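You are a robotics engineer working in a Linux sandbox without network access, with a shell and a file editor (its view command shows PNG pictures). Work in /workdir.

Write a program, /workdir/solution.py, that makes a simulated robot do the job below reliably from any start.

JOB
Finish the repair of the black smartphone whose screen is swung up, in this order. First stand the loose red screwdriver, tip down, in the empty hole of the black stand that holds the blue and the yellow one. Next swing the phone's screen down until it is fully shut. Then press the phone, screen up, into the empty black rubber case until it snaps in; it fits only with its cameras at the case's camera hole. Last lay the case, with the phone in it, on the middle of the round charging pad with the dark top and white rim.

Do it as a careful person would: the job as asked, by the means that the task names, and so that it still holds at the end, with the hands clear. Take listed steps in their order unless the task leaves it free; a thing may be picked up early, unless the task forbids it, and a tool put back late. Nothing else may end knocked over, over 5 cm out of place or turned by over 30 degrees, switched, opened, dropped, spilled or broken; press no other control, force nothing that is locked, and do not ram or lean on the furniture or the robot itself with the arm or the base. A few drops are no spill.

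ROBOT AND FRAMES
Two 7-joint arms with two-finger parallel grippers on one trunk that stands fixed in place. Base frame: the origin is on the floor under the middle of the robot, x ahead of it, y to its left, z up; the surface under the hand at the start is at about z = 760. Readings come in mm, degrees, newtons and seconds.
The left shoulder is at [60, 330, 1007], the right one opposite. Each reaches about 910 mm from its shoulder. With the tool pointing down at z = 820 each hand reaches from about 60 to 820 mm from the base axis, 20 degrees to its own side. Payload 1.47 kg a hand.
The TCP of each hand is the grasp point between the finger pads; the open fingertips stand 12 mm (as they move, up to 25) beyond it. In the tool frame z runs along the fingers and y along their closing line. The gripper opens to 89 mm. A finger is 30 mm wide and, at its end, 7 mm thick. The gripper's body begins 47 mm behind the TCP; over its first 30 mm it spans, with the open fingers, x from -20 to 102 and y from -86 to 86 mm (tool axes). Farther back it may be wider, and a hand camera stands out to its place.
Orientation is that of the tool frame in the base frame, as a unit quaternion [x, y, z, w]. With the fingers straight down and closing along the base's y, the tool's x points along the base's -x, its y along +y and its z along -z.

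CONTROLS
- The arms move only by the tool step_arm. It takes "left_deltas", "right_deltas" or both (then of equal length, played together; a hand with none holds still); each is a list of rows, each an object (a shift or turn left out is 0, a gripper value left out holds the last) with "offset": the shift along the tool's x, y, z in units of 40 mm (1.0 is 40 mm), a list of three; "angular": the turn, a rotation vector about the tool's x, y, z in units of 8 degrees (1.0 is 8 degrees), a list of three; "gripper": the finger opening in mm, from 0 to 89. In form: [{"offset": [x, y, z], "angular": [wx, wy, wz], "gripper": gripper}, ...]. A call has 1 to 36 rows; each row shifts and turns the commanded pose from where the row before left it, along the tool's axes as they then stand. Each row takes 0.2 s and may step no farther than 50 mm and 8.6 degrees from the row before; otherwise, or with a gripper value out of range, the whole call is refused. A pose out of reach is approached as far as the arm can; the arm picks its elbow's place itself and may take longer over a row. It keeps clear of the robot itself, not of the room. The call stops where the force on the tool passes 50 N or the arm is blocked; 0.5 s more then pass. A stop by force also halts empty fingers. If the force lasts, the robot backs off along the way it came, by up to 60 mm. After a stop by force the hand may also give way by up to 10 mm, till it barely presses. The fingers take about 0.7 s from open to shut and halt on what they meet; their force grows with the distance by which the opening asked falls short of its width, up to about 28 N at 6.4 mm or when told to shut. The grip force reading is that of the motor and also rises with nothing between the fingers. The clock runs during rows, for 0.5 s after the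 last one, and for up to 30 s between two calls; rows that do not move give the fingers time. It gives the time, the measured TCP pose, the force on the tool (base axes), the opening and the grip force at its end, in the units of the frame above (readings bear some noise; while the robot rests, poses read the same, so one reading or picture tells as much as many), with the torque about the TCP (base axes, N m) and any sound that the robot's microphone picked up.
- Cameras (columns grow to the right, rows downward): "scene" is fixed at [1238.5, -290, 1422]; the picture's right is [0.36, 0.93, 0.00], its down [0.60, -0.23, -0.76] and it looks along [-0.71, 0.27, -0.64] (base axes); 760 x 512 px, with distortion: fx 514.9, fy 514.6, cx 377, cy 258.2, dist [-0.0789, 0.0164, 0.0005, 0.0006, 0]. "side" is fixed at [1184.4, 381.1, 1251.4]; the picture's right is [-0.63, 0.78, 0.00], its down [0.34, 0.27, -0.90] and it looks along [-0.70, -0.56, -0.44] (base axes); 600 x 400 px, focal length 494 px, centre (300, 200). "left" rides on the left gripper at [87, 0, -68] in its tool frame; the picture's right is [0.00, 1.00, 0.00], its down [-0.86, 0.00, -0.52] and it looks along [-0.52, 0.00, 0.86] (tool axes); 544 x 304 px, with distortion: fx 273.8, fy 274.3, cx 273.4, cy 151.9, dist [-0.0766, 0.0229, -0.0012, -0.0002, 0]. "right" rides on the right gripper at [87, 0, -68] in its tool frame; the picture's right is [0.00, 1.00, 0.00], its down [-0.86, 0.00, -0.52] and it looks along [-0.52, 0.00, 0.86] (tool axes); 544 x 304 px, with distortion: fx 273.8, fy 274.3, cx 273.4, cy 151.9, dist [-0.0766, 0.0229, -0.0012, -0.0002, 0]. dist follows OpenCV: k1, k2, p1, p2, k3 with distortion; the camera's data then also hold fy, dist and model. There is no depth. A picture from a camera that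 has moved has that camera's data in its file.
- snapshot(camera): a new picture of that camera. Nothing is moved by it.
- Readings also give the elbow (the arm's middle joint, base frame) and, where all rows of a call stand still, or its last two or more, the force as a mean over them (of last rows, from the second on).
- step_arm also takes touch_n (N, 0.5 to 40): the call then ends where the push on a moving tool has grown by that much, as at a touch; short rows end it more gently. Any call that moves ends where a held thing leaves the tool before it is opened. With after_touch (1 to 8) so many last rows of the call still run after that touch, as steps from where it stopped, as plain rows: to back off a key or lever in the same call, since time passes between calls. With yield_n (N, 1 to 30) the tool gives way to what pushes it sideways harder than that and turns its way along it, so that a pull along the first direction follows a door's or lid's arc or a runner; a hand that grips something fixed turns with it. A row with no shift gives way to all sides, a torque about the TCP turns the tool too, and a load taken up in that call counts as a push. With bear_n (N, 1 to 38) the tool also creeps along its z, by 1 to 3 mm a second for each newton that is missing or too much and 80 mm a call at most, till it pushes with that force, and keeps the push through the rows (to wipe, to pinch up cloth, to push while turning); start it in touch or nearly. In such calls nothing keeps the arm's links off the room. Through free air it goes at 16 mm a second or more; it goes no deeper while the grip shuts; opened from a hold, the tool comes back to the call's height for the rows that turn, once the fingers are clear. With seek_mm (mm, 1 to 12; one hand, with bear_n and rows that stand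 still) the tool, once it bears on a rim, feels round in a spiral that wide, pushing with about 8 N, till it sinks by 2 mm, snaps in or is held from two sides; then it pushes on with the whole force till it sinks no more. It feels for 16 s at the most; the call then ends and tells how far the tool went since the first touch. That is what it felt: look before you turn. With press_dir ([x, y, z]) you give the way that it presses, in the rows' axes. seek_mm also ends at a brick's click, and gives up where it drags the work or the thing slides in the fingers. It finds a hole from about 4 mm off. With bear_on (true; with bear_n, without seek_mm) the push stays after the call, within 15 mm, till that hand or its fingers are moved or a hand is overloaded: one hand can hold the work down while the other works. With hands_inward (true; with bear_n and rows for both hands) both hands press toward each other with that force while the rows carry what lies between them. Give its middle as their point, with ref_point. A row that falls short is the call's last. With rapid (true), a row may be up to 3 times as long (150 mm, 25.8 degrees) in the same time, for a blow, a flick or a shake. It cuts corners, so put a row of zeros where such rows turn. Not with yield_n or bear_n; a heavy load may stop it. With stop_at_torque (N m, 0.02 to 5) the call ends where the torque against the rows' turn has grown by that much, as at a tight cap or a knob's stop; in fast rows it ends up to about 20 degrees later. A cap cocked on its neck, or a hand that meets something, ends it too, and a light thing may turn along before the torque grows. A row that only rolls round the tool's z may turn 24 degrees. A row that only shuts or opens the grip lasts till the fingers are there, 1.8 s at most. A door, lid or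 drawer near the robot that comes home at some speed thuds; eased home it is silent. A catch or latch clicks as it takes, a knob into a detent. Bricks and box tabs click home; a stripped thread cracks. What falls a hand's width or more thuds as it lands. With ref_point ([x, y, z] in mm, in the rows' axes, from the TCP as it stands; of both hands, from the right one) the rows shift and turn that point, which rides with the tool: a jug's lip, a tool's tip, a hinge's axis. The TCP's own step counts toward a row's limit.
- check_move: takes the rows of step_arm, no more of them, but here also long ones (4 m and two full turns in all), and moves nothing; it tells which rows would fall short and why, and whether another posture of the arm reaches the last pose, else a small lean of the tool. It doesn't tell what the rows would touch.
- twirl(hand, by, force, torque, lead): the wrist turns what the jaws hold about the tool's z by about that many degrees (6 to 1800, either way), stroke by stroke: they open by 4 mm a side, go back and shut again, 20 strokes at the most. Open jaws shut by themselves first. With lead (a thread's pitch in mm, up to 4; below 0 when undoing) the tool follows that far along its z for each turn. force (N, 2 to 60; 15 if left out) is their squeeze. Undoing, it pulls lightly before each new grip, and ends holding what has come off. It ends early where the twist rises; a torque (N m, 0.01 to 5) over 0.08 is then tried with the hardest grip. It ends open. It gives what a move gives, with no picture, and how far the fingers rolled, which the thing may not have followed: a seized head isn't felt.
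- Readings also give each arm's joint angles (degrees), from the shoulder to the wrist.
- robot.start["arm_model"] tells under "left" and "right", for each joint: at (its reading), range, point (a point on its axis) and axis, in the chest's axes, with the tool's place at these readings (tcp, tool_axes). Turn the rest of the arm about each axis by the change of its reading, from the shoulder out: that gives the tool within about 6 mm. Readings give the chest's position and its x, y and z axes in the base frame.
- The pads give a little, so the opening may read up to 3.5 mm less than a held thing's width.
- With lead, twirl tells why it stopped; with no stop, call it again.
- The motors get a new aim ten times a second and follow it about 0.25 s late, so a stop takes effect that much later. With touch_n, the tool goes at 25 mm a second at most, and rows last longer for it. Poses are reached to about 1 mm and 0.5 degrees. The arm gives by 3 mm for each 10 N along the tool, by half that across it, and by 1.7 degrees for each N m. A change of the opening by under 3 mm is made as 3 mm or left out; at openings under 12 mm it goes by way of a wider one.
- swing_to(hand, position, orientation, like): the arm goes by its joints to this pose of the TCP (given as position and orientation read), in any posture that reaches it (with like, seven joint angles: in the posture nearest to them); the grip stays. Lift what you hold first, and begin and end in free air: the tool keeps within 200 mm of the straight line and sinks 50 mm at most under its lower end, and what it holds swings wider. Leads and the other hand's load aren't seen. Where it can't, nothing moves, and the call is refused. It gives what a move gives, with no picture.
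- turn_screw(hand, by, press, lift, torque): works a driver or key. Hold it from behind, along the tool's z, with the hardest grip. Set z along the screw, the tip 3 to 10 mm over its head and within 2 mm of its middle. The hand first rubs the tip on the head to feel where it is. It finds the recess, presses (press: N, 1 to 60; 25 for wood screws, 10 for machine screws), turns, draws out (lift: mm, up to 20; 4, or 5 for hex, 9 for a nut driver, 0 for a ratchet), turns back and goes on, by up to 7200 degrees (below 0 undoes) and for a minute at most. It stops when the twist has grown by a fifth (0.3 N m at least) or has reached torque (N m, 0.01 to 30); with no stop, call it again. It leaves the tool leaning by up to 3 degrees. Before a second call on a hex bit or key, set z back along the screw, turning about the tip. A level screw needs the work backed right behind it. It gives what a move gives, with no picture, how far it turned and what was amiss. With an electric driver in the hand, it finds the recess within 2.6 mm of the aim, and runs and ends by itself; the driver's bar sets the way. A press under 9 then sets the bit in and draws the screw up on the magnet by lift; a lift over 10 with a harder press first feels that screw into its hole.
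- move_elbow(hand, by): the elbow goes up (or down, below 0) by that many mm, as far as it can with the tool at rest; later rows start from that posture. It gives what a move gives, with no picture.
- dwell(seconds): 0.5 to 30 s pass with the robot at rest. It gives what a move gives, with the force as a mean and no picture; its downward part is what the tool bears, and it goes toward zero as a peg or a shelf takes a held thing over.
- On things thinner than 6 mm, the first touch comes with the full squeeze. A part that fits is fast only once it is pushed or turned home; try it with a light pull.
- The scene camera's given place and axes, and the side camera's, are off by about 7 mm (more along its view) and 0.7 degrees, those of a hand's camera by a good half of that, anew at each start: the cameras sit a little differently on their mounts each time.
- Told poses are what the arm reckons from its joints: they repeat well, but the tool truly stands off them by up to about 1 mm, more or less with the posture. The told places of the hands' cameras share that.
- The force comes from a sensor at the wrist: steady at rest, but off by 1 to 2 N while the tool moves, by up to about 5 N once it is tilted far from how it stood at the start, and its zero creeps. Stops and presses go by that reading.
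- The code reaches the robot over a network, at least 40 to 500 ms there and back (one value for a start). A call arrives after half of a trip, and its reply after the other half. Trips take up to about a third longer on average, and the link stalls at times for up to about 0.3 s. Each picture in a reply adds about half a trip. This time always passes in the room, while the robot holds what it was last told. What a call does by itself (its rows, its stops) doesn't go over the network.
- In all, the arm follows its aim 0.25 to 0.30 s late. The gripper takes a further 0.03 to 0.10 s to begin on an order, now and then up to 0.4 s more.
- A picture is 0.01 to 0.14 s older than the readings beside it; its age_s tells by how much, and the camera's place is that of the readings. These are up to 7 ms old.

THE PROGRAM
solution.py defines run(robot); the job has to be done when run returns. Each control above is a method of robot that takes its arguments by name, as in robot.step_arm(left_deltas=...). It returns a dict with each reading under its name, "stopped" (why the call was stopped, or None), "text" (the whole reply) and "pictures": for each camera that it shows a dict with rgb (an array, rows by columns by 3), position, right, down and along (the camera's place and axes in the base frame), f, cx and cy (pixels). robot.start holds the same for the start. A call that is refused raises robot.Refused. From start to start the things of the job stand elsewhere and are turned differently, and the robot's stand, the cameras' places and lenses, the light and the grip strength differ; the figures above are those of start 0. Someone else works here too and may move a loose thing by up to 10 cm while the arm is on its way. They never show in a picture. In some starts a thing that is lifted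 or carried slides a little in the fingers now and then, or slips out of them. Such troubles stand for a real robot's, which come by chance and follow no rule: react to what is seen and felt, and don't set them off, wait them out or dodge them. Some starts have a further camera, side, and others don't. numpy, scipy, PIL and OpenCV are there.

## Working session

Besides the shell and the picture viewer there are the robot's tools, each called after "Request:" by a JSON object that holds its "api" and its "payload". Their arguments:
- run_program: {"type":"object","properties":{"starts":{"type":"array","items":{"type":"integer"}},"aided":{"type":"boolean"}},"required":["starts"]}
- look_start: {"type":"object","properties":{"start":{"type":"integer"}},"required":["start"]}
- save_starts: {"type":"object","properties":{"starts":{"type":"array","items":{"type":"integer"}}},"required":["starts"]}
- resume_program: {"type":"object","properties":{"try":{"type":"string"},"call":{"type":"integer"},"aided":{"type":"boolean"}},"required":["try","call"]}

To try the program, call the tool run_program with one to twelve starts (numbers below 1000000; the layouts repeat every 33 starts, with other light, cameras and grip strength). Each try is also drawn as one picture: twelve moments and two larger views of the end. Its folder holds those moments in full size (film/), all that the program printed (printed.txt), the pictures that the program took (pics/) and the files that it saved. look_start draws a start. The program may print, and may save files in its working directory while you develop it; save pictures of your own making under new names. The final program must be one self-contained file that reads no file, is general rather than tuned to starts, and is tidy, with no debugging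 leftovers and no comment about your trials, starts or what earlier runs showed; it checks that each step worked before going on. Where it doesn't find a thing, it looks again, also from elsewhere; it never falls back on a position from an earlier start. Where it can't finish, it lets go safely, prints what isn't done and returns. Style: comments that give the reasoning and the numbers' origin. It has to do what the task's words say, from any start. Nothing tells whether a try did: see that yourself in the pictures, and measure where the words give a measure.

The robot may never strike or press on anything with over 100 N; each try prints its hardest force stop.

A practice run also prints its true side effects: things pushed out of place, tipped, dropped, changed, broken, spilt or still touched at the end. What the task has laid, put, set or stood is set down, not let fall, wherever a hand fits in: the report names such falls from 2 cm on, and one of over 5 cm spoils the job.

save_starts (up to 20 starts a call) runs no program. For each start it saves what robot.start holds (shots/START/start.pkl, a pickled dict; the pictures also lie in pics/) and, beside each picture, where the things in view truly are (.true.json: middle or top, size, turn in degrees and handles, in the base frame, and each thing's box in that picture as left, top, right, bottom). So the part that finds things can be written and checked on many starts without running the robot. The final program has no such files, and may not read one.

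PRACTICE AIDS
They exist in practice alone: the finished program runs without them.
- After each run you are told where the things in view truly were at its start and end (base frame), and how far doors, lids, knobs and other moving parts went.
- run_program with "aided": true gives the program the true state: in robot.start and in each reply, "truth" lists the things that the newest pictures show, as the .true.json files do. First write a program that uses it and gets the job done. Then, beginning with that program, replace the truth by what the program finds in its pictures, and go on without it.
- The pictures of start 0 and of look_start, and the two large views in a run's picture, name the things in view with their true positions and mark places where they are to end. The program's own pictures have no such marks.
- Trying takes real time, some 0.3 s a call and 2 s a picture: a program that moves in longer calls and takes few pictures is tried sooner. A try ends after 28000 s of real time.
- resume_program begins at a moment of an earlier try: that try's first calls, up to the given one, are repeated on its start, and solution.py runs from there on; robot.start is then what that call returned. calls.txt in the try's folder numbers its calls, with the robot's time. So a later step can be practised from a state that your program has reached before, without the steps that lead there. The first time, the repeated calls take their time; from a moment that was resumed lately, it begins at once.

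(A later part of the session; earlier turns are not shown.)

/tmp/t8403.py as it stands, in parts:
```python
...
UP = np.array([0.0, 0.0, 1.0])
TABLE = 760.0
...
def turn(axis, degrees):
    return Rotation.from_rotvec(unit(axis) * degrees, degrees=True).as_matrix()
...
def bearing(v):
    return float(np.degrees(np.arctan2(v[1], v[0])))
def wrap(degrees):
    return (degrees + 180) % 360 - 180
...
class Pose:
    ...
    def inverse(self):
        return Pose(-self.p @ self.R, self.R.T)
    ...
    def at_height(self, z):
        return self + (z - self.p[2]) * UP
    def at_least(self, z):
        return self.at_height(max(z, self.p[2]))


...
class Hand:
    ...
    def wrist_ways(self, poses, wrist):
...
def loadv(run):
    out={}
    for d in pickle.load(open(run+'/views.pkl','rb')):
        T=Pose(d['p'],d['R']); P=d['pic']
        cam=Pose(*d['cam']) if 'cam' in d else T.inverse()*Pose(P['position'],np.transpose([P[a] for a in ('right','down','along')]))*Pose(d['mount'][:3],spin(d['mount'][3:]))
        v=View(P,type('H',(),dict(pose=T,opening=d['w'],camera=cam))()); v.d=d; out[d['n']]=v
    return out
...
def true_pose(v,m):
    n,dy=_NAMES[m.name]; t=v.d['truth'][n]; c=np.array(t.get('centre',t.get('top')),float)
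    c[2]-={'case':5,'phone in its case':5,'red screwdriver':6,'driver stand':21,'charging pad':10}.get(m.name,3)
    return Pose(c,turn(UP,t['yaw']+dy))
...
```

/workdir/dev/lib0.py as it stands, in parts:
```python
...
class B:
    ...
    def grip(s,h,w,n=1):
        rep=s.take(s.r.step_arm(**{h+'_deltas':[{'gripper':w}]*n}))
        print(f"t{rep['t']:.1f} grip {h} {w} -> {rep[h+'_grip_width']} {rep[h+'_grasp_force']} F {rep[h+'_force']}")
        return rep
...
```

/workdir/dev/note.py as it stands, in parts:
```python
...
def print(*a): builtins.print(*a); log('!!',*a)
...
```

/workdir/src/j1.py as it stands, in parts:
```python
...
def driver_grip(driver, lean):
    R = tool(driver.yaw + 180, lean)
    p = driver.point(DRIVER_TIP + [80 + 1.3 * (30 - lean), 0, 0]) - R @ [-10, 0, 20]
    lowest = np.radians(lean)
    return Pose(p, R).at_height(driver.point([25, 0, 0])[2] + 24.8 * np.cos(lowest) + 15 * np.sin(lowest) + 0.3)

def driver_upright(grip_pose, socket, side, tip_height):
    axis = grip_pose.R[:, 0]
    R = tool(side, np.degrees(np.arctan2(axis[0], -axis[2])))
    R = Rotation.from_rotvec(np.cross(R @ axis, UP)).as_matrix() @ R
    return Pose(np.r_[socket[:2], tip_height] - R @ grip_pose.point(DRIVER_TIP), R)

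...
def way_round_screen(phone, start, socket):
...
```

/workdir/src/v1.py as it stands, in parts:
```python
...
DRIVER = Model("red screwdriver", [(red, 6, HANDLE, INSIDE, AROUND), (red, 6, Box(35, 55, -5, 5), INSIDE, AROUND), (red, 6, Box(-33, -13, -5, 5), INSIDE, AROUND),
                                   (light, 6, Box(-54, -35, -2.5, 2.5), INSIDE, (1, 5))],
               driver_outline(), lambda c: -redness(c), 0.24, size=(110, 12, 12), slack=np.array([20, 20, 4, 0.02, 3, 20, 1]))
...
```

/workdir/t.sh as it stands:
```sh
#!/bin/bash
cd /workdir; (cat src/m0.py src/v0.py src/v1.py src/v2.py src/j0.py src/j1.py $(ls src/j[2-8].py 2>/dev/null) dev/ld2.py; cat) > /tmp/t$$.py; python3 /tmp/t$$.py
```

Request:
{"api": "run_program", "payload": {"starts": [31,32,21,28,29,30], "aided": true}}

```text
start 31: the program ran to its end; ended at 415 s after 198 calls; force stops 0; side effects: adapter board was pushed out of place; picture: runs/036_start31/film.png
truly, at the start (base frame, mm): red precision screwdriver middle [573.0, 205.0, 766.0], turned -135.0 degrees; front driver stand hole top [404.0, -178.0, 764.0], turned -135.0 degrees; phone screen middle [530.0, 52.0, 804.0], turned to 95.0 degrees (shut 0.0, open 115.0); black phone case middle [387.0, -46.0, 765.0], turned -141.0 degrees; charging pad top [605.0, -217.0, 770.0], turned -154.0 degrees; blue precision screwdriver middle [428.0, -198.0, 819.0], turned -135.0 degrees; yellow precision screwdriver middle [447.0, -218.0, 819.0], turned -135.0 degrees; black driver stand middle [424.0, -198.0, 781.0], turned -135.0 degrees; black speaker module middle [490.0, -87.0, 772.0], turned 163.0 degrees; red phone battery middle [486.0, -84.0, 768.0], turned -139.0 degrees; opened phone middle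 [493.0, -92.0, 767.0], turned -139.0 degrees; grey loudspeaker middle [509.0, -155.0, 763.0], turned -135.0 degrees; flat screen pouch middle [494.0, -91.0, 762.0], turned -134.0 degrees; case side button middle [433.0, -59.0, 765.0], slid to -0.0 (shut 0.0, open 1.0); clear zip bag middle [529.0, -163.0, 765.0], its own corners [[482.0, -109.0, 774.0], [459.0, -179.0, 768.0], [576.0, -217.0, 761.0], [599.0, -147.0, 763.0]], 100% lying open; black sub board middle [544.0, -133.0, 762.0], turned -135.0 degrees
truly, at the end (base frame, mm): red precision screwdriver middle [399.0, -177.0, 818.0], turned 7.0 degrees; front driver stand hole top [404.0, -178.0, 764.0], turned -135.0 degrees; phone screen middle [530.0, 52.0, 804.0], turned to 95.0 degrees (shut 0.0, open 115.0); black phone case middle [387.0, -46.0, 765.0], turned -141.0 degrees; charging pad top [605.0, -217.0, 770.0], turned -154.0 degrees; yellow precision screwdriver middle [447.0, -218.0, 819.0], turned -135.0 degrees; blue precision screwdriver middle [421.0, -198.0, 819.0], turned -135.0 degrees; wireless charging pad cord middle [542.0, -275.0, 785.0]; black driver stand middle [424.0, -198.0, 781.0], turned -135.0 degrees; wireless charging pad plug middle [601.0, -346.0, 772.0], turned -135.0 degrees; salmon soldering mat middle [546.0, 620.0, 761.0], turned -135.0 degrees; blue repaired board middle [608.0, 594.0, 764.0], turned -123.0 degrees
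truly, parts that move: phone screen turns from 0 (shut) to 115 (open) degrees: 95 at the start, 95 to 95 on the way, 95 at the end; case side button slides from 0 (shut) to 1 (open) mm: -0 at the start, -0 to -0 on the way, -0 at the end; screen connector turns from 0 (shut) to 45 (open) degrees: 0 at the start, 0 to 0 on the way, 0 at the end; battery connector turns from 0 (shut) to 45 (open) degrees: 0 at the start, 0 to 0 on the way, 0 at the end; right mouse button slides from 0 (shut) to 1 (open) mm: -0 at the start, -0 to -0 on the way, -0 at the end; fifth organiser lid turns from 0 (shut) to 120 (open) degrees: -0 at the start, -0 to -0 on the way, -0 at the end; fourth organiser lid turns from 0 (shut) to 120 (open) degrees: -0 at the start, -0 to -0 on the way, -0 at the end; alcohol pump dish slides from 0 (shut) to 6 (open) mm: -0 at the start, -0 to -0 on the way, -0 at the end
Trying to stand the red screwdriver in its hole: the red screwdriver is not where it was.
Trying to stand the red screwdriver in its hole: the red screwdriver slipped out of the fingers.
Trying to stand the red screwdriver in its hole: the screwdriver's tip missed the hole.
Trying to stand the red screwdriver in its hole: the screwdriver's tip missed the hole.
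Trying to stand the red screwdriver in its hole: the screwdriver's tip missed the hole.

start 32: the program ran to its end; ended at 176 s after 88 calls; force stops 0; side effects: none; picture: runs/036_start32/film.png
truly, at the start (base frame, mm): red precision screwdriver middle [608.0, 240.0, 766.0], turned -135.0 degrees; front driver stand hole top [440.0, -143.0, 764.0], turned -135.0 degrees; phone screen middle [565.0, 87.0, 804.0], turned to 95.0 degrees (shut 0.0, open 115.0); black phone case middle [385.0, 13.0, 765.0], turned 0.0 degrees; charging pad top [640.0, -182.0, 770.0], turned 180.0 degrees; blue precision screwdriver middle [463.0, -163.0, 819.0], turned -135.0 degrees; yellow precision screwdriver middle [483.0, -182.0, 819.0], turned -135.0 degrees; black driver stand middle [460.0, -163.0, 781.0], turned -135.0 degrees; black phone battery middle [535.0, 122.0, 763.0], turned -143.0 degrees; black speaker module middle [525.0, -51.0, 772.0], turned 163.0 degrees; grey loudspeaker middle [544.0, -120.0, 763.0], turned -135.0 degrees; red phone battery middle [521.0, -49.0, 768.0], turned -139.0 degrees; opened phone middle [528.0, -57.0, 767.0], turned -139.0 degrees; black smartphone middle [542.0, 118.0, 763.0], turned -143.0 degrees; case side button middle [357.0, 52.0, 765.0], slid to -0.0 (shut 0.0, open 1.0); clear zip bag middle [565.0, -128.0, 766.0], its own corners [[518.0, -74.0, 775.0], [495.0, -143.0, 768.0], [611.0, -182.0, 761.0], [634.0, -111.0, 763.0]], 100% lying open
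truly, at the end (base frame, mm): red precision screwdriver middle [443.0, -146.0, 818.0], turned 73.0 degrees; front driver stand hole top [440.0, -143.0, 764.0], turned -135.0 degrees; phone screen middle [565.0, 87.0, 804.0], turned to 95.0 degrees (shut 0.0, open 115.0); black phone case middle [385.0, 13.0, 765.0], turned 0.0 degrees; charging pad top [640.0, -182.0, 770.0], turned 180.0 degrees; yellow precision screwdriver middle [483.0, -182.0, 819.0], turned -135.0 degrees; blue precision screwdriver middle [463.0, -163.0, 819.0], turned -135.0 degrees; square processor chip middle [605.0, 569.0, 763.0], turned -127.0 degrees; black driver stand middle [460.0, -163.0, 781.0], turned -135.0 degrees; wireless charging pad plug middle [636.0, -311.0, 772.0], turned -135.0 degrees; wireless charging pad cord middle [582.0, -225.0, 784.0]
truly, parts that move: phone screen turns from 0 (shut) to 115 (open) degrees: 95 at the start, 95 to 95 on the way, 95 at the end; case side button slides from 0 (shut) to 1 (open) mm: -0 at the start, -0 to -0 on the way, -0 at the end; battery connector turns from 0 (shut) to 45 (open) degrees: 0 at the start, 0 to 0 on the way, 0 at the end; screen connector turns from 0 (shut) to 45 (open) degrees: 0 at the start, 0 to 0 on the way, 0 at the end; right mouse button slides from 0 (shut) to 1 (open) mm: -0 at the start, -0 to -0 on the way, -0 at the end; left mouse button slides from 0 (shut) to 1 (open) mm: -0 at the start, -0 to -0 on the way, -0 at the end; mouse wheel turns from 0 (shut) to 360 (open) degrees: -0 at the start, -0 to -0 on the way, -0 at the end
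Trying to stand the red screwdriver in its hole: the red screwdriver slipped out of the fingers.

start 21: the program ran to its end; ended at 275 s after 214 calls; force stops 0; side effects: none; picture: runs/036_start21/film.png
truly, at the start (base frame, mm): red precision screwdriver middle [573.0, 205.0, 766.0], turned -135.0 degrees; front driver stand hole top [404.0, -178.0, 764.0], turned -135.0 degrees; phone screen middle [530.0, 52.0, 804.0], turned to 95.0 degrees (shut 0.0, open 115.0); black phone case middle [314.0, -41.0, 765.0], turned 56.0 degrees; charging pad top [603.0, -219.0, 770.0], turned 35.0 degrees; yellow precision screwdriver middle [447.0, -218.0, 819.0], turned -135.0 degrees; blue precision screwdriver middle [428.0, -198.0, 819.0], turned -135.0 degrees; clear zip bag middle [530.0, -162.0, 766.0], its own corners [[484.0, -108.0, 775.0], [461.0, -178.0, 769.0], [575.0, -217.0, 760.0], [601.0, -147.0, 762.0]], 100% lying open; grey loudspeaker middle [509.0, -155.0, 763.0], turned -135.0 degrees; black driver stand middle [424.0, -198.0, 781.0], turned -135.0 degrees; black speaker module middle [490.0, -87.0, 772.0], turned 163.0 degrees; black sub board middle [544.0, -133.0, 762.0], turned -135.0 degrees; opened phone middle [493.0, -92.0, 767.0], turned -139.0 degrees; grey earpiece flex middle [561.0, -150.0, 762.0], turned -135.0 degrees; red phone battery middle [486.0, -84.0, 768.0], turned -139.0 degrees; flat screen pouch middle [494.0, -91.0, 762.0], turned -134.0 degrees
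truly, at the end (base frame, mm): red precision screwdriver middle [662.0, -62.0, 775.0], turned -132.0 degrees; front driver stand hole top [404.0, -178.0, 764.0], turned -135.0 degrees; phone screen middle [530.0, 52.0, 804.0], turned to 95.0 degrees (shut 0.0, open 115.0); black phone case middle [314.0, -41.0, 765.0], turned 56.0 degrees; charging pad top [603.0, -219.0, 770.0], turned 35.0 degrees; yellow precision screwdriver middle [447.0, -218.0, 819.0], turned -135.0 degrees; blue precision screwdriver middle [428.0, -198.0, 819.0], turned -135.0 degrees; black driver stand middle [424.0, -198.0, 781.0], turned -135.0 degrees; wireless charging pad plug middle [601.0, -346.0, 772.0], turned -135.0 degrees; salmon soldering mat middle [546.0, 620.0, 761.0], turned -135.0 degrees; blue repaired board middle [608.0, 594.0, 764.0], turned -123.0 degrees
truly, parts that move: phone screen turns from 0 (shut) to 115 (open) degrees: 95 at the start, 95 to 95 on the way, 95 at the end; screen connector turns from 0 (shut) to 45 (open) degrees: 0 at the start, 0 to 0 on the way, 0 at the end; battery connector turns from 0 (shut) to 45 (open) degrees: 0 at the start, 0 to 0 on the way, 0 at the end; right mouse button slides from 0 (shut) to 1 (open) mm: -0 at the start, -0 to -0 on the way, -0 at the end; left mouse button slides from 0 (shut) to 1 (open) mm: -0 at the start, -0 to -0 on the way, -0 at the end; mouse wheel turns from 0 (shut) to 360 (open) degrees: -0 at the start, -0 to -0 on the way, -0 at the end; fifth organiser lid turns from 0 (shut) to 120 (open) degrees: -0 at the start, -0 to -0 on the way, -0 at the end
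Trying to stand the red screwdriver in its hole: the red screwdriver slipped out of the fingers.
Trying to stand the red screwdriver in its hole: neither arm reaches.
Trying to stand the red screwdriver in its hole: neither arm reaches.
Trying to stand the red screwdriver in its hole: neither arm reaches.
Trying to stand the red screwdriver in its hole: neither arm reaches.
Trying to stand the red screwdriver in its hole: neither arm reaches.
Trying to stand the red screwdriver in its hole: neither arm reaches.
Trying to stand the red screwdriver in its hole: neither arm reaches.
Trying to stand the red screwdriver in its hole: neither arm reaches.
Trying to stand the red screwdriver in its hole: neither arm reaches.
Not done: stand the red screwdriver in its hole.

start 28: the program ran to its end; ended at 304 s after 144 calls; force stops 0; side effects: none; picture: runs/036_start28/film.png
truly, at the start (base frame, mm): red precision screwdriver middle [260.0, 550.0, 766.0], turned -90.0 degrees; front driver stand hole top [412.0, 160.0, 764.0], turned -90.0 degrees; phone screen middle [338.0, 411.0, 804.0], turned to 95.0 degrees (shut 0.0, open 115.0); black phone case middle [300.0, 205.0, 765.0], turned -83.0 degrees; charging pad top [581.0, 274.0, 770.0], turned 38.0 degrees; yellow precision screwdriver middle [470.0, 162.0, 819.0], turned -90.0 degrees; blue precision screwdriver middle [442.0, 162.0, 819.0], turned -90.0 degrees; masking tape piece middle [438.0, 452.0, 777.0], turned -90.0 degrees; masking tape piece middle [438.0, 474.0, 777.0], turned -90.0 degrees; masking tape piece middle [451.0, 448.0, 777.0], turned -90.0 degrees; taped screen pouch middle [439.0, 460.0, 773.0], turned -89.0 degrees; navy screen pouch middle [430.0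, 464.0, 766.0], turned -88.0 degrees; silver bubble pouch middle [414.0, 463.0, 761.0], turned -88.0 degrees; screen connector middle [320.0, 422.0, 764.0], turned to 0.0 degrees (shut 0.0, open 45.0); battery connector middle [317.0, 400.0, 764.0], turned to 0.0 degrees (shut 0.0, open 45.0); black button flex middle [506.0, 440.0, 762.0], turned -90.0 degrees
truly, at the end (base frame, mm): red precision screwdriver middle [417.0, 163.0, 818.0], turned 61.0 degrees; front driver stand hole top [412.0, 160.0, 764.0], turned -90.0 degrees; phone screen middle [338.0, 411.0, 804.0], turned to 95.0 degrees (shut 0.0, open 115.0); black phone case middle [300.0, 205.0, 765.0], turned -83.0 degrees; charging pad top [581.0, 274.0, 770.0], turned 38.0 degrees; phone power key middle [339.0, 439.0, 763.0], slid to -0.0 (shut 0.0, open 1.0); masking tape piece middle [447.0, 452.0, 777.0], turned -93.0 degrees; screen connector middle [320.0, 422.0, 764.0], turned to 0.0 degrees (shut 0.0, open 45.0); masking tape piece middle [448.0, 475.0, 777.0], turned -93.0 degrees; battery connector middle [317.0, 400.0, 764.0], turned to 0.0 degrees (shut 0.0, open 45.0); masking tape piece middle [460.0, 448.0, 777.0], turned -93.0 degrees; taped screen pouch middle [448.0, 461.0, 773.0], turned -92.0 degrees; black smartphone middle [300.0, 416.0, 763.0], turned -98.0 degrees; black phone battery middle [292.0, 415.0, 763.0], turned -98.0 degrees; silver bubble pouch middle [414.0, 463.0, 761.0], turned -88.0 degrees; navy screen pouch middle [437.0, 465.0, 766.0], turned -90.0 degrees
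truly, parts that move: phone screen turns from 0 (shut) to 115 (open) degrees: 95 at the start, 95 to 95 on the way, 95 at the end; screen connector turns from 0 (shut) to 45 (open) degrees: 0 at the start, 0 to 0 on the way, 0 at the end; battery connector turns from 0 (shut) to 45 (open) degrees: 0 at the start, 0 to 0 on the way, 0 at the end; case side button slides from 0 (shut) to 1 (open) mm: -0 at the start, -0 to -0 on the way, -0 at the end; right mouse button slides from 0 (shut) to 1 (open) mm: -0 at the start, -0 to -0 on the way, -0 at the end; left mouse button slides from 0 (shut) to 1 (open) mm: -0 at the start, -0 to -0 on the way, -0 at the end; mouse wheel turns from 0 (shut) to 360 (open) degrees: -0 at the start, -0 to -0 on the way, -0 at the end; third organiser lid turns from 0 (shut) to 120 (open) degrees: -0 at the start, -0 to -0 on the way, -0 at the end
Trying to stand the red screwdriver in its hole: the red screwdriver slipped out of the fingers.

start 29: the program ran to its end; ended at 271 s after 109 calls; force stops 0; side effects: none; picture: runs/036_start29/film.png
truly, at the start (base frame, mm): red precision screwdriver middle [608.0, 241.0, 766.0], turned -135.0 degrees; front driver stand hole top [440.0, -143.0, 764.0], turned -135.0 degrees; phone screen middle [565.0, 88.0, 804.0], turned to 95.0 degrees (shut 0.0, open 115.0); black phone case middle [365.0, -23.0, 765.0], turned -65.0 degrees; charging pad top [639.0, -184.0, 770.0], turned 36.0 degrees; blue precision screwdriver middle [463.0, -163.0, 819.0], turned -135.0 degrees; yellow precision screwdriver middle [483.0, -182.0, 819.0], turned -135.0 degrees; black driver stand middle [460.0, -163.0, 781.0], turned -135.0 degrees; grey loudspeaker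 middle [544.0, -120.0, 763.0], turned -135.0 degrees; black speaker module middle [525.0, -51.0, 772.0], turned 163.0 degrees; red phone battery middle [521.0, -49.0, 768.0], turned -139.0 degrees; opened phone middle [528.0, -56.0, 767.0], turned -139.0 degrees; clear zip bag middle [566.0, -126.0, 766.0], its own corners [[521.0, -71.0, 775.0], [495.0, -140.0, 770.0], [610.0, -182.0, 761.0], [624.0, -118.0, 774.0]], 100% lying open; flat screen pouch middle [529.0, -56.0, 762.0], turned -134.0 degrees; black phone battery middle [535.0, 122.0, 763.0], turned -143.0 degrees; black sub board middle [579.0, -98.0, 762.0], turned -135.0 degrees
truly, at the end (base frame, mm): red precision screwdriver middle [440.0, -139.0, 819.0], turned 10.0 degrees; front driver stand hole top [440.0, -143.0, 764.0], turned -135.0 degrees; phone screen middle [565.0, 88.0, 804.0], turned to 95.0 degrees (shut 0.0, open 115.0); black phone case middle [365.0, -23.0, 765.0], turned -65.0 degrees; charging pad top [638.0, -183.0, 770.0], turned 35.0 degrees; yellow precision screwdriver middle [483.0, -182.0, 819.0], turned -135.0 degrees; blue precision screwdriver middle [463.0, -163.0, 819.0], turned -135.0 degrees; square processor chip middle [604.0, 569.0, 763.0], turned -127.0 degrees; black driver stand middle [460.0, -163.0, 781.0], turned -135.0 degrees; black memory chip middle [605.0, 600.0, 763.0], turned -104.0 degrees; wireless charging pad plug middle [636.0, -311.0, 772.0], turned -135.0 degrees
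truly, parts that move: phone screen turns from 0 (shut) to 115 (open) degrees: 95 at the start, 95 to 95 on the way, 95 at the end; battery connector turns from 0 (shut) to 45 (open) degrees: 0 at the start, 0 to 0 on the way, 0 at the end; screen connector turns from 0 (shut) to 45 (open) degrees: 0 at the start, 0 to 0 on the way, 0 at the end; case side button slides from 0 (shut) to 1 (open) mm: -0 at the start, -0 to -0 on the way, -0 at the end; right mouse button slides from 0 (shut) to 1 (open) mm: -0 at the start, -0 to -0 on the way, -0 at the end; left mouse button slides from 0 (shut) to 1 (open) mm: -0 at the start, -0 to -0 on the way, -0 at the end; mouse wheel turns from 0 (shut) to 360 (open) degrees: -0 at the start, -0 to -0 on the way, -0 at the end
Trying to stand the red screwdriver in its hole: the red screwdriver is not where it was.
Trying to stand the red screwdriver in its hole: the red screwdriver slipped out of the fingers.

start 30: the program ran to its end; ended at 331 s after 177 calls; force stops 0; side effects: none; picture: runs/036_start30/film.png
truly, at the start (base frame, mm): red precision screwdriver middle [573.0, 205.0, 766.0], turned -135.0 degrees; front driver stand hole top [404.0, -178.0, 764.0], turned -135.0 degrees; phone screen middle [530.0, 52.0, 804.0], turned to 95.0 degrees (shut 0.0, open 115.0); black phone case middle [355.0, -30.0, 765.0], turned 31.0 degrees; charging pad top [603.0, -219.0, 770.0], turned 35.0 degrees; yellow precision screwdriver middle [447.0, -218.0, 819.0], turned -135.0 degrees; blue precision screwdriver middle [428.0, -198.0, 819.0], turned -135.0 degrees; wireless charging pad cord middle [617.0, -255.0, 782.0]; wireless charging pad plug middle [601.0, -346.0, 772.0], turned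 -135.0 degrees; wireless charging pad middle [603.0, -219.0, 765.0], turned 35.0 degrees; clear zip bag middle [530.0, -162.0, 766.0], its own corners [[484.0, -107.0, 774.0], [461.0, -177.0, 769.0], [575.0, -217.0, 761.0], [591.0, -153.0, 775.0]], 100% lying open; grey loudspeaker middle [509.0, -155.0, 763.0], turned -135.0 degrees; black driver stand middle [424.0, -198.0, 781.0], turned -135.0 degrees; grey earpiece flex middle [561.0, -150.0, 762.0], turned -135.0 degrees; black sub board middle [544.0, -133.0, 762.0], turned -135.0 degrees; small chip card middle [581.0, -137.0, 762.0], turned -135.0 degrees
truly, at the end (base frame, mm): red precision screwdriver middle [404.0, -184.0, 817.0], turned -35.0 degrees; front driver stand hole top [404.0, -178.0, 764.0], turned -135.0 degrees; phone screen middle [530.0, 52.0, 804.0], turned to 95.0 degrees (shut 0.0, open 115.0); black phone case middle [355.0, -30.0, 765.0], turned 31.0 degrees; charging pad top [603.0, -219.0, 770.0], turned 35.0 degrees; yellow precision screwdriver middle [447.0, -218.0, 819.0], turned -135.0 degrees; blue precision screwdriver middle [427.0, -198.0, 819.0], turned -135.0 degrees; black driver stand middle [424.0, -198.0, 781.0], turned -135.0 degrees; wireless charging pad plug middle [601.0, -346.0, 772.0], turned -135.0 degrees
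truly, parts that move: phone screen turns from 0 (shut) to 115 (open) degrees: 95 at the start, 95 to 95 on the way, 95 at the end; screen connector turns from 0 (shut) to 45 (open) degrees: 0 at the start, 0 to 0 on the way, 0 at the end; battery connector turns from 0 (shut) to 45 (open) degrees: 0 at the start, 0 to 0 on the way, 0 at the end; right mouse button slides from 0 (shut) to 1 (open) mm: -0 at the start, -0 to -0 on the way, -0 at the end; second organiser lid turns from 0 (shut) to 120 (open) degrees: -0 at the start, -0 to -0 on the way, -0 at the end; third organiser lid turns from 0 (shut) to 120 (open) degrees: -0 at the start, -0 to -0 on the way, -0 at the end; first organiser lid turns from 0 (shut) to 120 (open) degrees: -0 at the start, -0 to -0 on the way, -0 at the end; phone power key slides from 0 (shut) to 1 (open) mm: -0 at the start, -0 to -0 on the way, -0 at the end
Trying to stand the red screwdriver in its hole: the red screwdriver slipped out of the fingers.
Trying to stand the red screwdriver in its hole: the red screwdriver is nowhere to be seen.
```

```bash
cd /workdir && for r in 31 21 28 29 30 32; do echo == $r; sed -n '/carry/,$p' runs/036_start$r/log.txt | grep -v -E "sockets|recognise driver|choose|posture|refused" | sed -E 's/  +/ /g; s/\[ /[/g; s/ \]/]/g; s/red screwdriver //g; s/Trying to stand the in its hole//' | cut -c1-150 | head -$([ $r = 21 ] && echo 8 || echo 28); done
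```

```text
== 31
t144 #64 carry 6 160.19 0 False [0, 0, 0, 0, 0, 0, 0, 0, 0, 0]
t149 #65 DROP 252.9185867362969 [210. 142.5 16.1]
t151 #67 !! : the slipped out of the fingers.
t172 #78 recognise [642.9 -60.8 768.5] yaw 139.7 ERR [0.1 1. -3.5] -4.3 tilt 79/3 2 0.68 0.93
t180 #83 close_in [644.1 -62.4 768.4] yaw 139.2 ERR [1.3 -0.6 -3.6] -4.8 tilt 79/3 0.93
t182 #85 close_in [644. -62.2 768.4] yaw 139.3 ERR [1.2 -0.4 -3.6] -4.7 tilt 79/3 0.93
t188 #89 carry 1 110.23 0 False [0, 0, 0, 0, 0]
t196 #91 watch [405.7 -183.8 873.3] yaw 123.2 ERR [-1.4 3.8 -1.8] -136.8 tilt 9/89 1.0 [-1.4 -0.4 -1.3]
t199 #93 !! : the screwdriver's tip missed the hole.
t232 #107 recognise [647. -69.8 761.8] yaw 142.7 ERR [0.4 -0. -6.2] 8.7 tilt 76/4 2 0.62 0.94
t240 #112 close_in [647.5 -70.4 761.8] yaw 141.9 ERR [0.9 -0.7 -6.3] 7.9 tilt 76/4 0.93
t241 #114 close_in [647.3 -70.4 761.8] yaw 142.1 ERR [0.6 -0.7 -6.2] 8.1 tilt 76/4 0.93
t247 #118 carry 1 110.18 0 False [0, 0, 0, 0, 0]
t255 #120 watch [406.1 -184.2 873.9] yaw 118.2 ERR [-1. 4.4 -1.2] -149.8 tilt 7/89 1.0 [-0.9 0. -1.3]
t258 #122 !! : the screwdriver's tip missed the hole.
t288 #136 recognise [648.8 -69.6 763.6] yaw 135.0 ERR [-1. 1.2 -4.4] 26.0 tilt 77/3 2 0.61 0.92
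t301 #142 close_in [646.2 -69.2 763.7] yaw 133.6 ERR [-3.6 1.6 -4.3] 24.6 tilt 77/3 0.93
t302 #144 close_in [646.1 -69. 763.7] yaw 133.5 ERR [-3.7 1.8 -4.3] 24.5 tilt 77/3 0.92
t304 #146 close_in [646.5 -67.8 763.8] yaw 133.4 ERR [-3.3 3. -4.3] 24.4 tilt 77/3 0.9
t310 #150 carry 1 160.15 0 False [0, 0, 0, 0, 0]
t318 #152 watch [409.5 -178.9 868.6] yaw 160.8 ERR [-5.1 2.1 -0.5] -114.2 tilt 8/89 0.97 [-5. -0.5 -1.4]
t321 #154 !! : the screwdriver's tip missed the hole.
t354 #168 recognise [652.8 -70.5 758.6] yaw 129.1 ERR [-0.2 -0.5 -8.4] 24.1 tilt 77/0 2 0.63 0.97
t368 #175 close_in [653.5 -71.9 758.6] yaw 127.7 ERR [0.5 -1.9 -8.4] 22.7 tilt 77/0 0.93
t370 #177 close_in [653.6 -72.1 758.6] yaw 127.7 ERR [0.6 -2.1 -8.4] 22.7 tilt 77/0 0.93
t376 #181 carry 1 160.36 0 False [0, 0, 0, 0, 0]
t384 #183 watch [409.6 -178.2 876.9] yaw 101.2 ERR [5. -1.2 -2.2] -176.8 tilt 12/89 0.97 [0.5 1. -0.9]
t392 #187 peck [409.2 -179.4 830.7] yaw 151.9 ERR [4.5 -1.4 -2.3] -126.1 tilt 11/90 [0. 0.] False [-0.1 0.2 15.7] [-2.4 2.6 -1.1]
== 21
t101 #45 carry 6 160.1 0 False [0, 0, 0, 0, 0, 0, 0, 0, 0, 0]
t105 #46 DROP 268.98269108590927 [218.2 153.2 14.9]
t107 #48 !! : the slipped out of the fingers.
t126 #59 recognise [646.2 -48.9 761.] yaw -41.9 ERR [-15.9 13.1 -8.] -179.9 tilt 78/0 2 0.64 0.85
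t126 #69 !! : neither arm reaches.
t144 #77 recognise [646. -48.2 761.] yaw -42.0 ERR [-16. 13.8 -8.] 180.0 tilt 78/-0 2 0.64 0.85
t144 #87 !! : neither arm reaches.
t163 #95 recognise [646.2 -48.7 760.3] yaw -42.1 ERR [-15.8 13.3 -8.7] 179.9 tilt 78/0 2 0.65 0.86
== 28
t223 #98 carry 5 225.33 -134.82 False [0, 0, 0, 0, 0, 0, 0, 0, 0]
t227 #99 DROP 301.7243156195256 [17.2 300.1 15.3]
t229 #101 !! : the slipped out of the fingers.
t251 #112 recognise [455.8 457.8 770.1] yaw 99.1 ERR [-0.2 -1.3 -5.9] 0.1 tilt 90/1 2 0.58 0.93
t259 #117 close_in [456.8 455.1 770.1] yaw 99.2 ERR [0.8 -4. -5.9] 0.2 tilt 90/1 0.94
t260 #119 close_in [456.6 455.1 770.1] yaw 99.2 ERR [0.6 -4. -5.9] 0.2 tilt 90/1 0.93
t262 #121 close_in [457.5 455. 770.1] yaw 99.1 ERR [1.6 -4.1 -5.9] 0.1 tilt 90/1 0.93
t267 #125 carry 3 205.14 -74.2 False [0, 0, 0, 0, 0, 0, 0]
t275 #127 watch [415.9 161.6 873.9] yaw -153.1 ERR [-0.5 -0.9 -3.6] -123.1 tilt 1/85 1.0 [-0.6 0.3 -3.7]
t282 #131 peck [417.7 162.2 831.7] yaw -173.8 ERR [-0.7 -0.4 -3.4] -144.8 tilt 5/89 [0. 0.] False [1.1 0.4 16.7] [-1.3 -0.1 -0.1]
t285 #133 inserted [416.9 161.7 816.8] yaw -17.2 ERR [-1.5 -0.9 -3.2] 11.8 tilt 5/90 [-0.5 -0.2 1.8] 0.0
t304 #144 end, real 540 s
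== 29
t174 #66 carry 7 90.02 0 False [0, 0, 0, 0, 0, 0, 0, 0, 0, 0, 0]
t181 #67 DROP 150.68030768476768 [124.3 83.8 141.6]
t183 #68 heard thud
t184 #69 !! : the slipped out of the fingers.
t208 #79 recognise [605.1 -97.6 758.1] yaw 142.2 ERR [2.1 -0.7 -5.9] 2.2 tilt 83/1 2 0.66 0.94
t217 #84 close_in [605.5 -98.5 758.1] yaw 141.7 ERR [2.5 -1.6 -5.9] 1.7 tilt 83/1 0.92
t219 #86 close_in [605.9 -98.2 758.1] yaw 141.6 ERR [2.9 -1.3 -5.9] 1.6 tilt 83/1 0.92
t226 #90 carry 0 109.87 0 False [0, 0, 0, 0]
t234 #92 watch [443.3 -148.3 874.6] yaw 137.8 ERR [1.3 -1.7 -2.4] -142.2 tilt 6/89 1.0 [-0.2 0.5 -1.2]
t243 #96 peck [442.3 -147.4 829.2] yaw -177.1 ERR [1.3 -1.7 -2.8] -97.1 tilt 6/90 [0. 0.] False [0.3 0.2 14.2] [1.5 -1.6 1.]
t246 #98 inserted [442.1 -147.3 817.6] yaw -42.5 ERR [1.1 -1.6 -3.4] 37.5 tilt 5/90 [-0.4 0.6 2.6] 0.0
t270 #109 end, real 515 s
== 30
t106 #45 carry 6 160.23 0 False [0, 0, 0, 0, 0, 0, 0, 0, 0, 0]
t109 #46 DROP 358.1309748052048 [272. 228.5 15.]
t111 #48 !! : the slipped out of the fingers.
t135 #61 recognise [701.9 28.5 776.6] yaw 134.4 ERR [0.1 0.4 0.6] -0.6 tilt 89/2 2 0.51 0.95
t143 #66 recognise [702. 27.8 775.6] yaw 133.9 ERR [0.1 -0.4 -0.4] -1.1 tilt 89/2 2 0.49 0.95
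t173 #84 guess [506.3 -71.9 760.] yaw -172.0 ERR [-195.7 -99.9 -16.] 53.0 tilt 89/0 0.4 0.17
t173 #84 guess [688.8 43.1 760.] yaw -44.0 ERR [-13.2 15.1 -16.] -179.0 tilt 89/0 0.4 0.38
t173 #84 guess [553.8 -54.4 760.] yaw -148.0 ERR [-148.2 -82.4 -16.] 77.0 tilt 89/0 0.16 0.06
t182 #88 recognise [701.3 29. 775.9] yaw 134.3 ERR [-0.6 0.9 -0.1] -0.7 tilt 89/1 2 0.51 0.97
t210 #106 guess [503.8 -66.9 760.] yaw -168.0 ERR [-198.2 -94.9 -16.] 57.0 tilt 89/0 0.36 0.18
t210 #106 guess [511.3 -119.4 760.] yaw -48.0 ERR [-190.7 -147.4 -16.] 177.0 tilt 89/0 0.17 0.05
t210 #106 guess [703.8 53.1 760.] yaw -8.0 ERR [1.8 25.1 -16.] -143.0 tilt 89/0 0.16 0.0
t210 #106 !! : the is nowhere to be seen.
t231 #115 recognise [702. 28.2 776.8] yaw 134.5 ERR [0.1 0.1 0.8] -0.5 tilt 89/2 2 0.5 0.99
t238 #120 recognise [701.9 28.2 776.4] yaw 134.0 ERR [0. 0. 0.4] -1.0 tilt 89/3 2 0.49 1.0
t266 #138 guess [703.8 23.1 760.] yaw 132.0 ERR [1.8 -4.9 -16.] -3.0 tilt 89/0 0.59 0.59
t266 #138 guess [503.8 -69.4 760.] yaw -168.0 ERR [-198.2 -97.4 -16.] 57.0 tilt 89/0 0.36 0.18
t266 #138 guess [606.3 -104.4 760.] yaw -132.0 ERR [-95.7 -132.4 -16.] 93.0 tilt 89/0 0.17 0.07
t276 #145 recognise [701.4 29.3 774.3] yaw 134.3 ERR [-0.4 1. -1.7] -0.7 tilt 89/4 2 0.54 0.95
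t282 #147 short left_deltas left hand would fall short: row 8 (row 8: the arm would meet the other arm; short by 51.0 mm and 0.0 degrees; 
t287 #152 close_in [700.7 29.4 774.3] yaw 134.4 ERR [-1. 1.1 -1.7] -0.6 tilt 89/4 0.93
t288 #154 close_in [700.4 29. 774.3] yaw 134.2 ERR [-1.3 0.7 -1.7] -0.8 tilt 89/4 0.95
t294 #158 short left_deltas left hand would fall short: row 4, 5, 6 (row 4: the arm is stretched; short by 5.0 mm and 3.0 degrees; another
t294 #159 carry 3 90.43 0 False [0, 0, 0, 0, 0, 0, 0]
t303 #162 watch [404.2 -182.8 869.1] yaw 96.4 ERR [1.2 0.2 -2.2] -143.6 tilt 3/87 0.84 [-4.4 0. -2.2]
t310 #166 peck [404.6 -183.5 830.9] yaw 5.6 ERR [0.5 0.5 -2.1] 125.6 tilt 5/90 [0. 0.] False [0.4 0.1 15.9] [1.2 -0.8 0.6]
t313 #168 inserted [403. -183.4 816.8] yaw -12.3 ERR [0.1 1.6 -2.2] 107.7 tilt 3/90 [-1.1 0.2 1.8] 0.0
t331 #177 end, real 615 s
== 32
t101 #43 carry 6 89.77 0 False [0, 0, 0, 0, 0, 0, 0, 0, 0, 0]
t105 #44 DROP 233.18567359283855 [191.9 128.8 15.2]
t107 #46 !! : the slipped out of the fingers.
t126 #57 recognise [652.2 -34. 773.4] yaw 135.9 ERR [-1.5 1.8 -1.6] -0.1 tilt 89/3 2 0.67 0.89
t133 #62 close_in [651.5 -33.6 773.5] yaw 135.7 ERR [-2.3 2.2 -1.5] -0.3 tilt 89/3 0.87
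t134 #64 close_in [651.5 -33.5 773.5] yaw 135.9 ERR [-2.3 2.2 -1.5] -0.1 tilt 89/3 0.87
t140 #68 carry 2 134.99 0 False [0, 0, 0, 0, 0, 0]
t149 #71 watch [442.5 -145.5 869.6] yaw 130.3 ERR [-0.7 1.8 -1.8] 144.3 tilt 1/86 1.0 [-5.4 0.2 -1.7]
t156 #75 peck [442.9 -146. 829.7] yaw -100.3 ERR [-1.3 2.2 -1.3] -86.3 tilt 3/90 [0. 0.] False [0.1 0.4 14.7] [-0.1 -0.1 -0.2]
t158 #77 inserted [442.7 -146.9 818.2] yaw 167.4 ERR [-1.5 1.4 -0.8] -178.6 tilt 3/90 [0. -0.5 3.2] 0.0
t176 #88 end, real 336 s
```

```bash
cd /workdir && grep -n "check_move\|step_arm" runs/036_start31/calls.txt | sed -n '22,36p' | cut -c1-120; ./t.sh <<'EOF'
V=loadv('runs/036_start31'); v=V[max(n for n in V if n<60)]
print(v.d['q'], v.tool_pose.p, v.tool_pose.yaw)
class R: pass
h=Hand.__new__(Hand); h.name='left'; h.shoulder=np.array([60,330,1007.])
driver=true_pose(v,DRIVER); grip=driver_grip(driver,30); gp=grip.inverse()*driver
start=grip+32*UP; socket=np.array([404,-178,760.]); phone=Pose([507,83,760],turn(UP,-143+180))
spots=way_round_screen(phone,start.p,socket); print(np.array(spots))
for side in (160,90,135):
  for laps in (0,1,None):
    over = driver_upright(gp, socket, side, TABLE + 110)
    swing = wrap(side - bearing(start.R[:, 0])); swing = 0 if laps is None else swing - 360 * laps * np.sign(swing)
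    low = [Pose(spot, turn(UP, swing * ((i + 1) / len(spots)) ** 1.5) @ start.R).at_height(start.p[2]) for i, spot in enumerate(spots)]
    poses = [start,*low, low[-1].at_least(over.p[2]), over, over + -50 * UP]
    print(side,round(swing),[(round(a),round(b),l[-2]) for a,b,l in h.wrist_ways(poses,-v.d['q'][6])[:2]])
EOF
grep -h -B3 "left the tool" runs/0[23][0-35-9]*/log.txt | grep -c . ; for f in $(grep -l "left the tool" runs/0[23]*/log.txt | grep -v -E "034|036"); do echo $f; grep -B2 "left the tool" $f | cut -c1-70 | grep -v "^--" | paste - - - | cut -c1-220; done 2>/dev/null | head -40
```

```text
69:69 153.6 s step_arm
80:80 176.8 s check_move
81:81 178.2 s step_arm
82:82 179.5 s step_arm
84:84 181.6 s step_arm
86:86 184.8 s step_arm
87:87 186.2 s step_arm
88:88 188.3 s step_arm
89:89 188.5 s check_move
90:90 196.3 s step_arm
92:92 197.5 s step_arm
93:93 199.3 s step_arm
94:94 207.4 s step_arm
95:95 209.2 s step_arm
96:96 211.6 s step_arm
[ 25.   12.2  -8.3 136.6  75.3  15.4 -98.3] [535.8 199.7 811.4] -44.44947410592952
[[605.9 193.4 760. ]
 [665.5 169.3 760. ]
 [692.4 115.8 760. ]
 [680.2  46.  760. ]
 [631.7 -22.9 760. ]
 [536.2 -87.9 760. ]]
160 -156 [(208, 192, 0), (228, -168, -1)]
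160 204 [(122, -122, 0), (258, 238, 1)]
160 0 [(161, -141, -1), (219, 219, 0)]
90 134 [(100, -58, 0), (322, 302, 1)]
90 -226 [(270, 257, 0), (290, -103, -1)]
90 0 [(100, -87, 0), (293, 273, 1)]
135 179 [(100, -99, 0), (281, 261, 1)]
135 -181 [(230, 215, 0), (250, -145, -1)]
135 0 [(122, -122, 0), (258, 238, 1)]
186
runs/021_start0/log.txt
t68 #46 close_in red screwdriver [644.7 203.7 760.9] yaw 135.0 ERR [ 1	t74 #51 watch red screwdriver [645.3 204.3 789.4] yaw 135.0 ERR [ 2.7 	t80 #53    STOP stopped in row 26 (left hand): the held thing left the
runs/022_start0/log.txt
t82 #62    posture step_arm left [624.3 221.8 789.6] [-15.  28.  26. 1	t83 #63    posture step_arm left [624.2 221.9 789.7] [-15.  28.  26. 1	t84 #64    STOP stopped in row 3 (left hand): the held thing left the 
runs/024_start10/log.txt
t382 #222 close_in phone in its case [393.5 -26.8 760. ] yaw 50.9 ERR 	t384 #224 close_in phone in its case [393.4 -26.8 760. ] yaw 50.9 ERR 	t390 #227    STOP stopped in row 5 (right hand): the held thing left t
runs/025_start10/log.txt
t222 #128 close_in phone in its case [393.6 -31.  760. ] yaw 52.1 ERR 	t223 #130 close_in phone in its case [393.6 -31.4 760. ] yaw 52.0 ERR 	t229 #133    STOP stopped in row 5 (right hand): the held thing left t
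runs/028_start4/log.txt
t247 #125 close_in shut phone [508.4  83.5 765.9] yaw 36.9 ERR [1.4 1.	t248 #127 close_in shut phone [507.5  83.3 765.9] yaw 37.7 ERR [0.5 1.	t254 #129    STOP stopped in row 1 (right hand): the held thing left t
runs/028_start5/log.txt
t59 #37    posture step_arm left [554.9 222.8 825.3] [ 34.  13. -23. 1	t59 #38    short left_deltas left hand would fall short: row 5, 6, 7 (	t61 #40    STOP stopped in row 4 (left hand): the held thing left the 
runs/028_start6/log.txt
t186 #89 close_in shut phone [577.3  81.1 760. ] yaw 37.1 ERR [-0.7 -0	t191 #92 watch shut phone [577.9  80.2 760. ] yaw 36.9 ERR [-0.1 -1.8 	t196 #94    STOP stopped in row 6 (left hand): the held thing left the
runs/028_start7/log.txt
t203 #112 close_in shut phone [544.3  48.4 760. ] yaw 37.3 ERR [2.3 1.	t207 #115 watch shut phone [541.5  47.3 760. ] yaw 37.4 ERR [-0.5  0.3	t209 #116    STOP stopped in row 4 (left hand): the held thing left th
t242 #136 close_in shut phone [543.6  48.6 760. ] yaw 37.4 ERR [1.6 1.	t246 #139 watch shut phone [541.3  48.6 760. ] yaw 37.3 ERR [ 0.3 -0.4	t248 #140    STOP stopped in row 4 (left hand): the held thing left th
t317 #191 top shut phone [ 367.9 -102.9  760. ] yaw -45.5 ERR [ 0.9 -0	t326 #195 pressed shut phone [ 367.9 -102.9  760. ] yaw -45.5 ERR [ 0.	t327 #196    STOP stopped in row 1 (right hand): the held thing left t
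t342 #206 top shut phone [ 367.9 -102.9  760. ] yaw -45.5 ERR [ 0.9 -0	t350 #210 pressed shut phone [ 367.9 -102.9  760. ] yaw -45.5 ERR [ 0.	t351 #211    STOP stopped in row 1 (right hand): the held thing left t
t366 #221 top shut phone [ 367.9 -102.9  760. ] yaw -45.5 ERR [-0.1 -1	t375 #225 pressed shut phone [ 367.9 -102.9  760. ] yaw -45.5 ERR [-0.	t376 #226    STOP stopped in row 1 (right hand): the held thing left t
t390 #236 top shut phone [ 367.9 -102.9  760. ] yaw -45.5 ERR [-0.1 -1	t398 #240 pressed shut phone [ 367.9 -102.9  760. ] yaw -45.5 ERR [-1.	t400 #241    STOP stopped in row 1 (right hand): the held thing left t
t471 #284 close_in phone in its case [ 370.  -101.1  760. ] yaw -46.4 	t473 #286 close_in phone in its case [ 369.9 -101.6  760. ] yaw -46.5 	t482 #290    STOP stopped in row 15 (right hand): the held thing left 
runs/029_start7/log.txt
t330 #5 wiggle 20 4 None [ 4.6  2.  -9.6] 13.7 [-0.6 -3.2 20.7] [] ([3	t338 #9 pressed [ 5.7  2.9 -9.8] 13.5 [-5.8 -6.8 37.9] [] ([367.0, -10	t340 #10    STOP stopped in row 2 (right hand): the held thing left th
runs/030_start7/log.txt
t211 #4 None [542.9  46.9 796.4] 71.8 27.4 [ 0.1 -0.2 -1.9] [1. 3. 1.]	t212 #5 None [543.   46.7 801.4] 70.3 2.0 [ 0.2 -0.1 -0.1] [1. 4. 1.] 	t213 #6    STOP stopped in row 1 (left hand): the held thing left the 
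t213 #6 stopped in row 1 (left hand): the held thing left the tool; th		
runs/031_start14/log.txt
t134 #78 choose  right -12.86	t145 #84 top shut phone [355.6 -22.4 760. ] yaw 174.2 ERR [-16.4 -18.4	t155 #89    STOP stopped in row 2 (right hand): the held thing left th
t237 #141 choose  right -12.86	t245 #147 top shut phone [355.6 -22.4 760. ] yaw 174.2 ERR [  9.6 -11.	t253 #152    STOP stopped in row 2 (right hand): the held thing left t
t267 #161 nudge  0.1 71.2	t273 #166 top shut phone [355.6 -22.4 760. ] yaw 174.2 ERR [ 9.6 -1.4 	t283 #171    STOP stopped in row 2 (right hand): the held thing left t
t296 #180 nudge  0.6 57.6	t305 #186 top shut phone [355.6 -22.4 760. ] yaw 174.2 ERR [ 9.6  7.6 	t314 #191    STOP stopped in row 1 (right hand): the held thing left t
runs/031_start4/log.txt
t192 #101    STOP stopped in row 1 (right hand): the force on the tool	t192 #101 !! Trying to press the phone into its case: the right arm fe	t194 #102    STOP stopped in row 3 (right hand): the held thing left t
t211 #112 choose  right -13.08	t222 #118 top shut phone [320.4 -49.1 760. ] yaw 137.1 ERR [ 21.4 -49.	t233 #123    STOP stopped in row 1 (right hand): the held thing left t
runs/031_start5/log.txt
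t187 #120 choose  right -12.75	t198 #126 top shut phone [376.1 -10.5 760. ] yaw -59.5 ERR [ 1.1 -3.5 	t207 #131    STOP stopped in row 1 (right hand): the held thing left t
runs/031_start6/log.txt
t276 #145 top shut phone [414.5   7.4 760. ] yaw 47.9 ERR [-14.5 -14.6	t281 #147    heard click	t288 #150    STOP stopped in row 1 (left hand): the held thing left th
t306 #159 nudge  12.4 71.6	t317 #165 top shut phone [414.5   7.4 760. ] yaw 47.9 ERR [-30.5 -34.6	t330 #171    STOP stopped in row 1 (left hand): the held thing left th
```

```bash
cd /workdir && for r in 31 32 29; do grep -B8 -m1 "carry" runs/036_start$r/log.txt | grep -E "short|carry|refused" | cut -c1-200; done
```

```text
t144 #61    short left_deltas left hand would fall short: row 5, 6, 7, 8 (row 5: the arm is stretched; short by 84.0 mm and 33.0 degrees; an
t144 #62    short left_deltas left hand would fall short: row 5, 6, 7, 8, 9, 10, 11 (row 5: the arm is stretched; short by 61.0 mm and 33.0 
t144 #63    short left_deltas left hand would fall short: row 11, 12, 13 (row 11: the arm would meet the robot's body; short by 19.0 mm and 
t144 #64 carry  6 160.19 0 False [0, 0, 0, 0, 0, 0, 0, 0, 0, 0]
t101 #42    short left_deltas left hand would fall short: row 6, 7, 8 (row 6: the arm is stretched; short by 6.0 mm and 3.0 degrees; another
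t101 #43 carry  6 89.77 0 False [0, 0, 0, 0, 0, 0, 0, 0, 0, 0]
t174 #65    short left_deltas left hand would fall short: row 7, 8, 9 (row 7: the arm is stretched; short by 9.0 mm and 3.0 degrees; another
t174 #66 carry  7 90.02 0 False [0, 0, 0, 0, 0, 0, 0, 0, 0, 0, 0]
```

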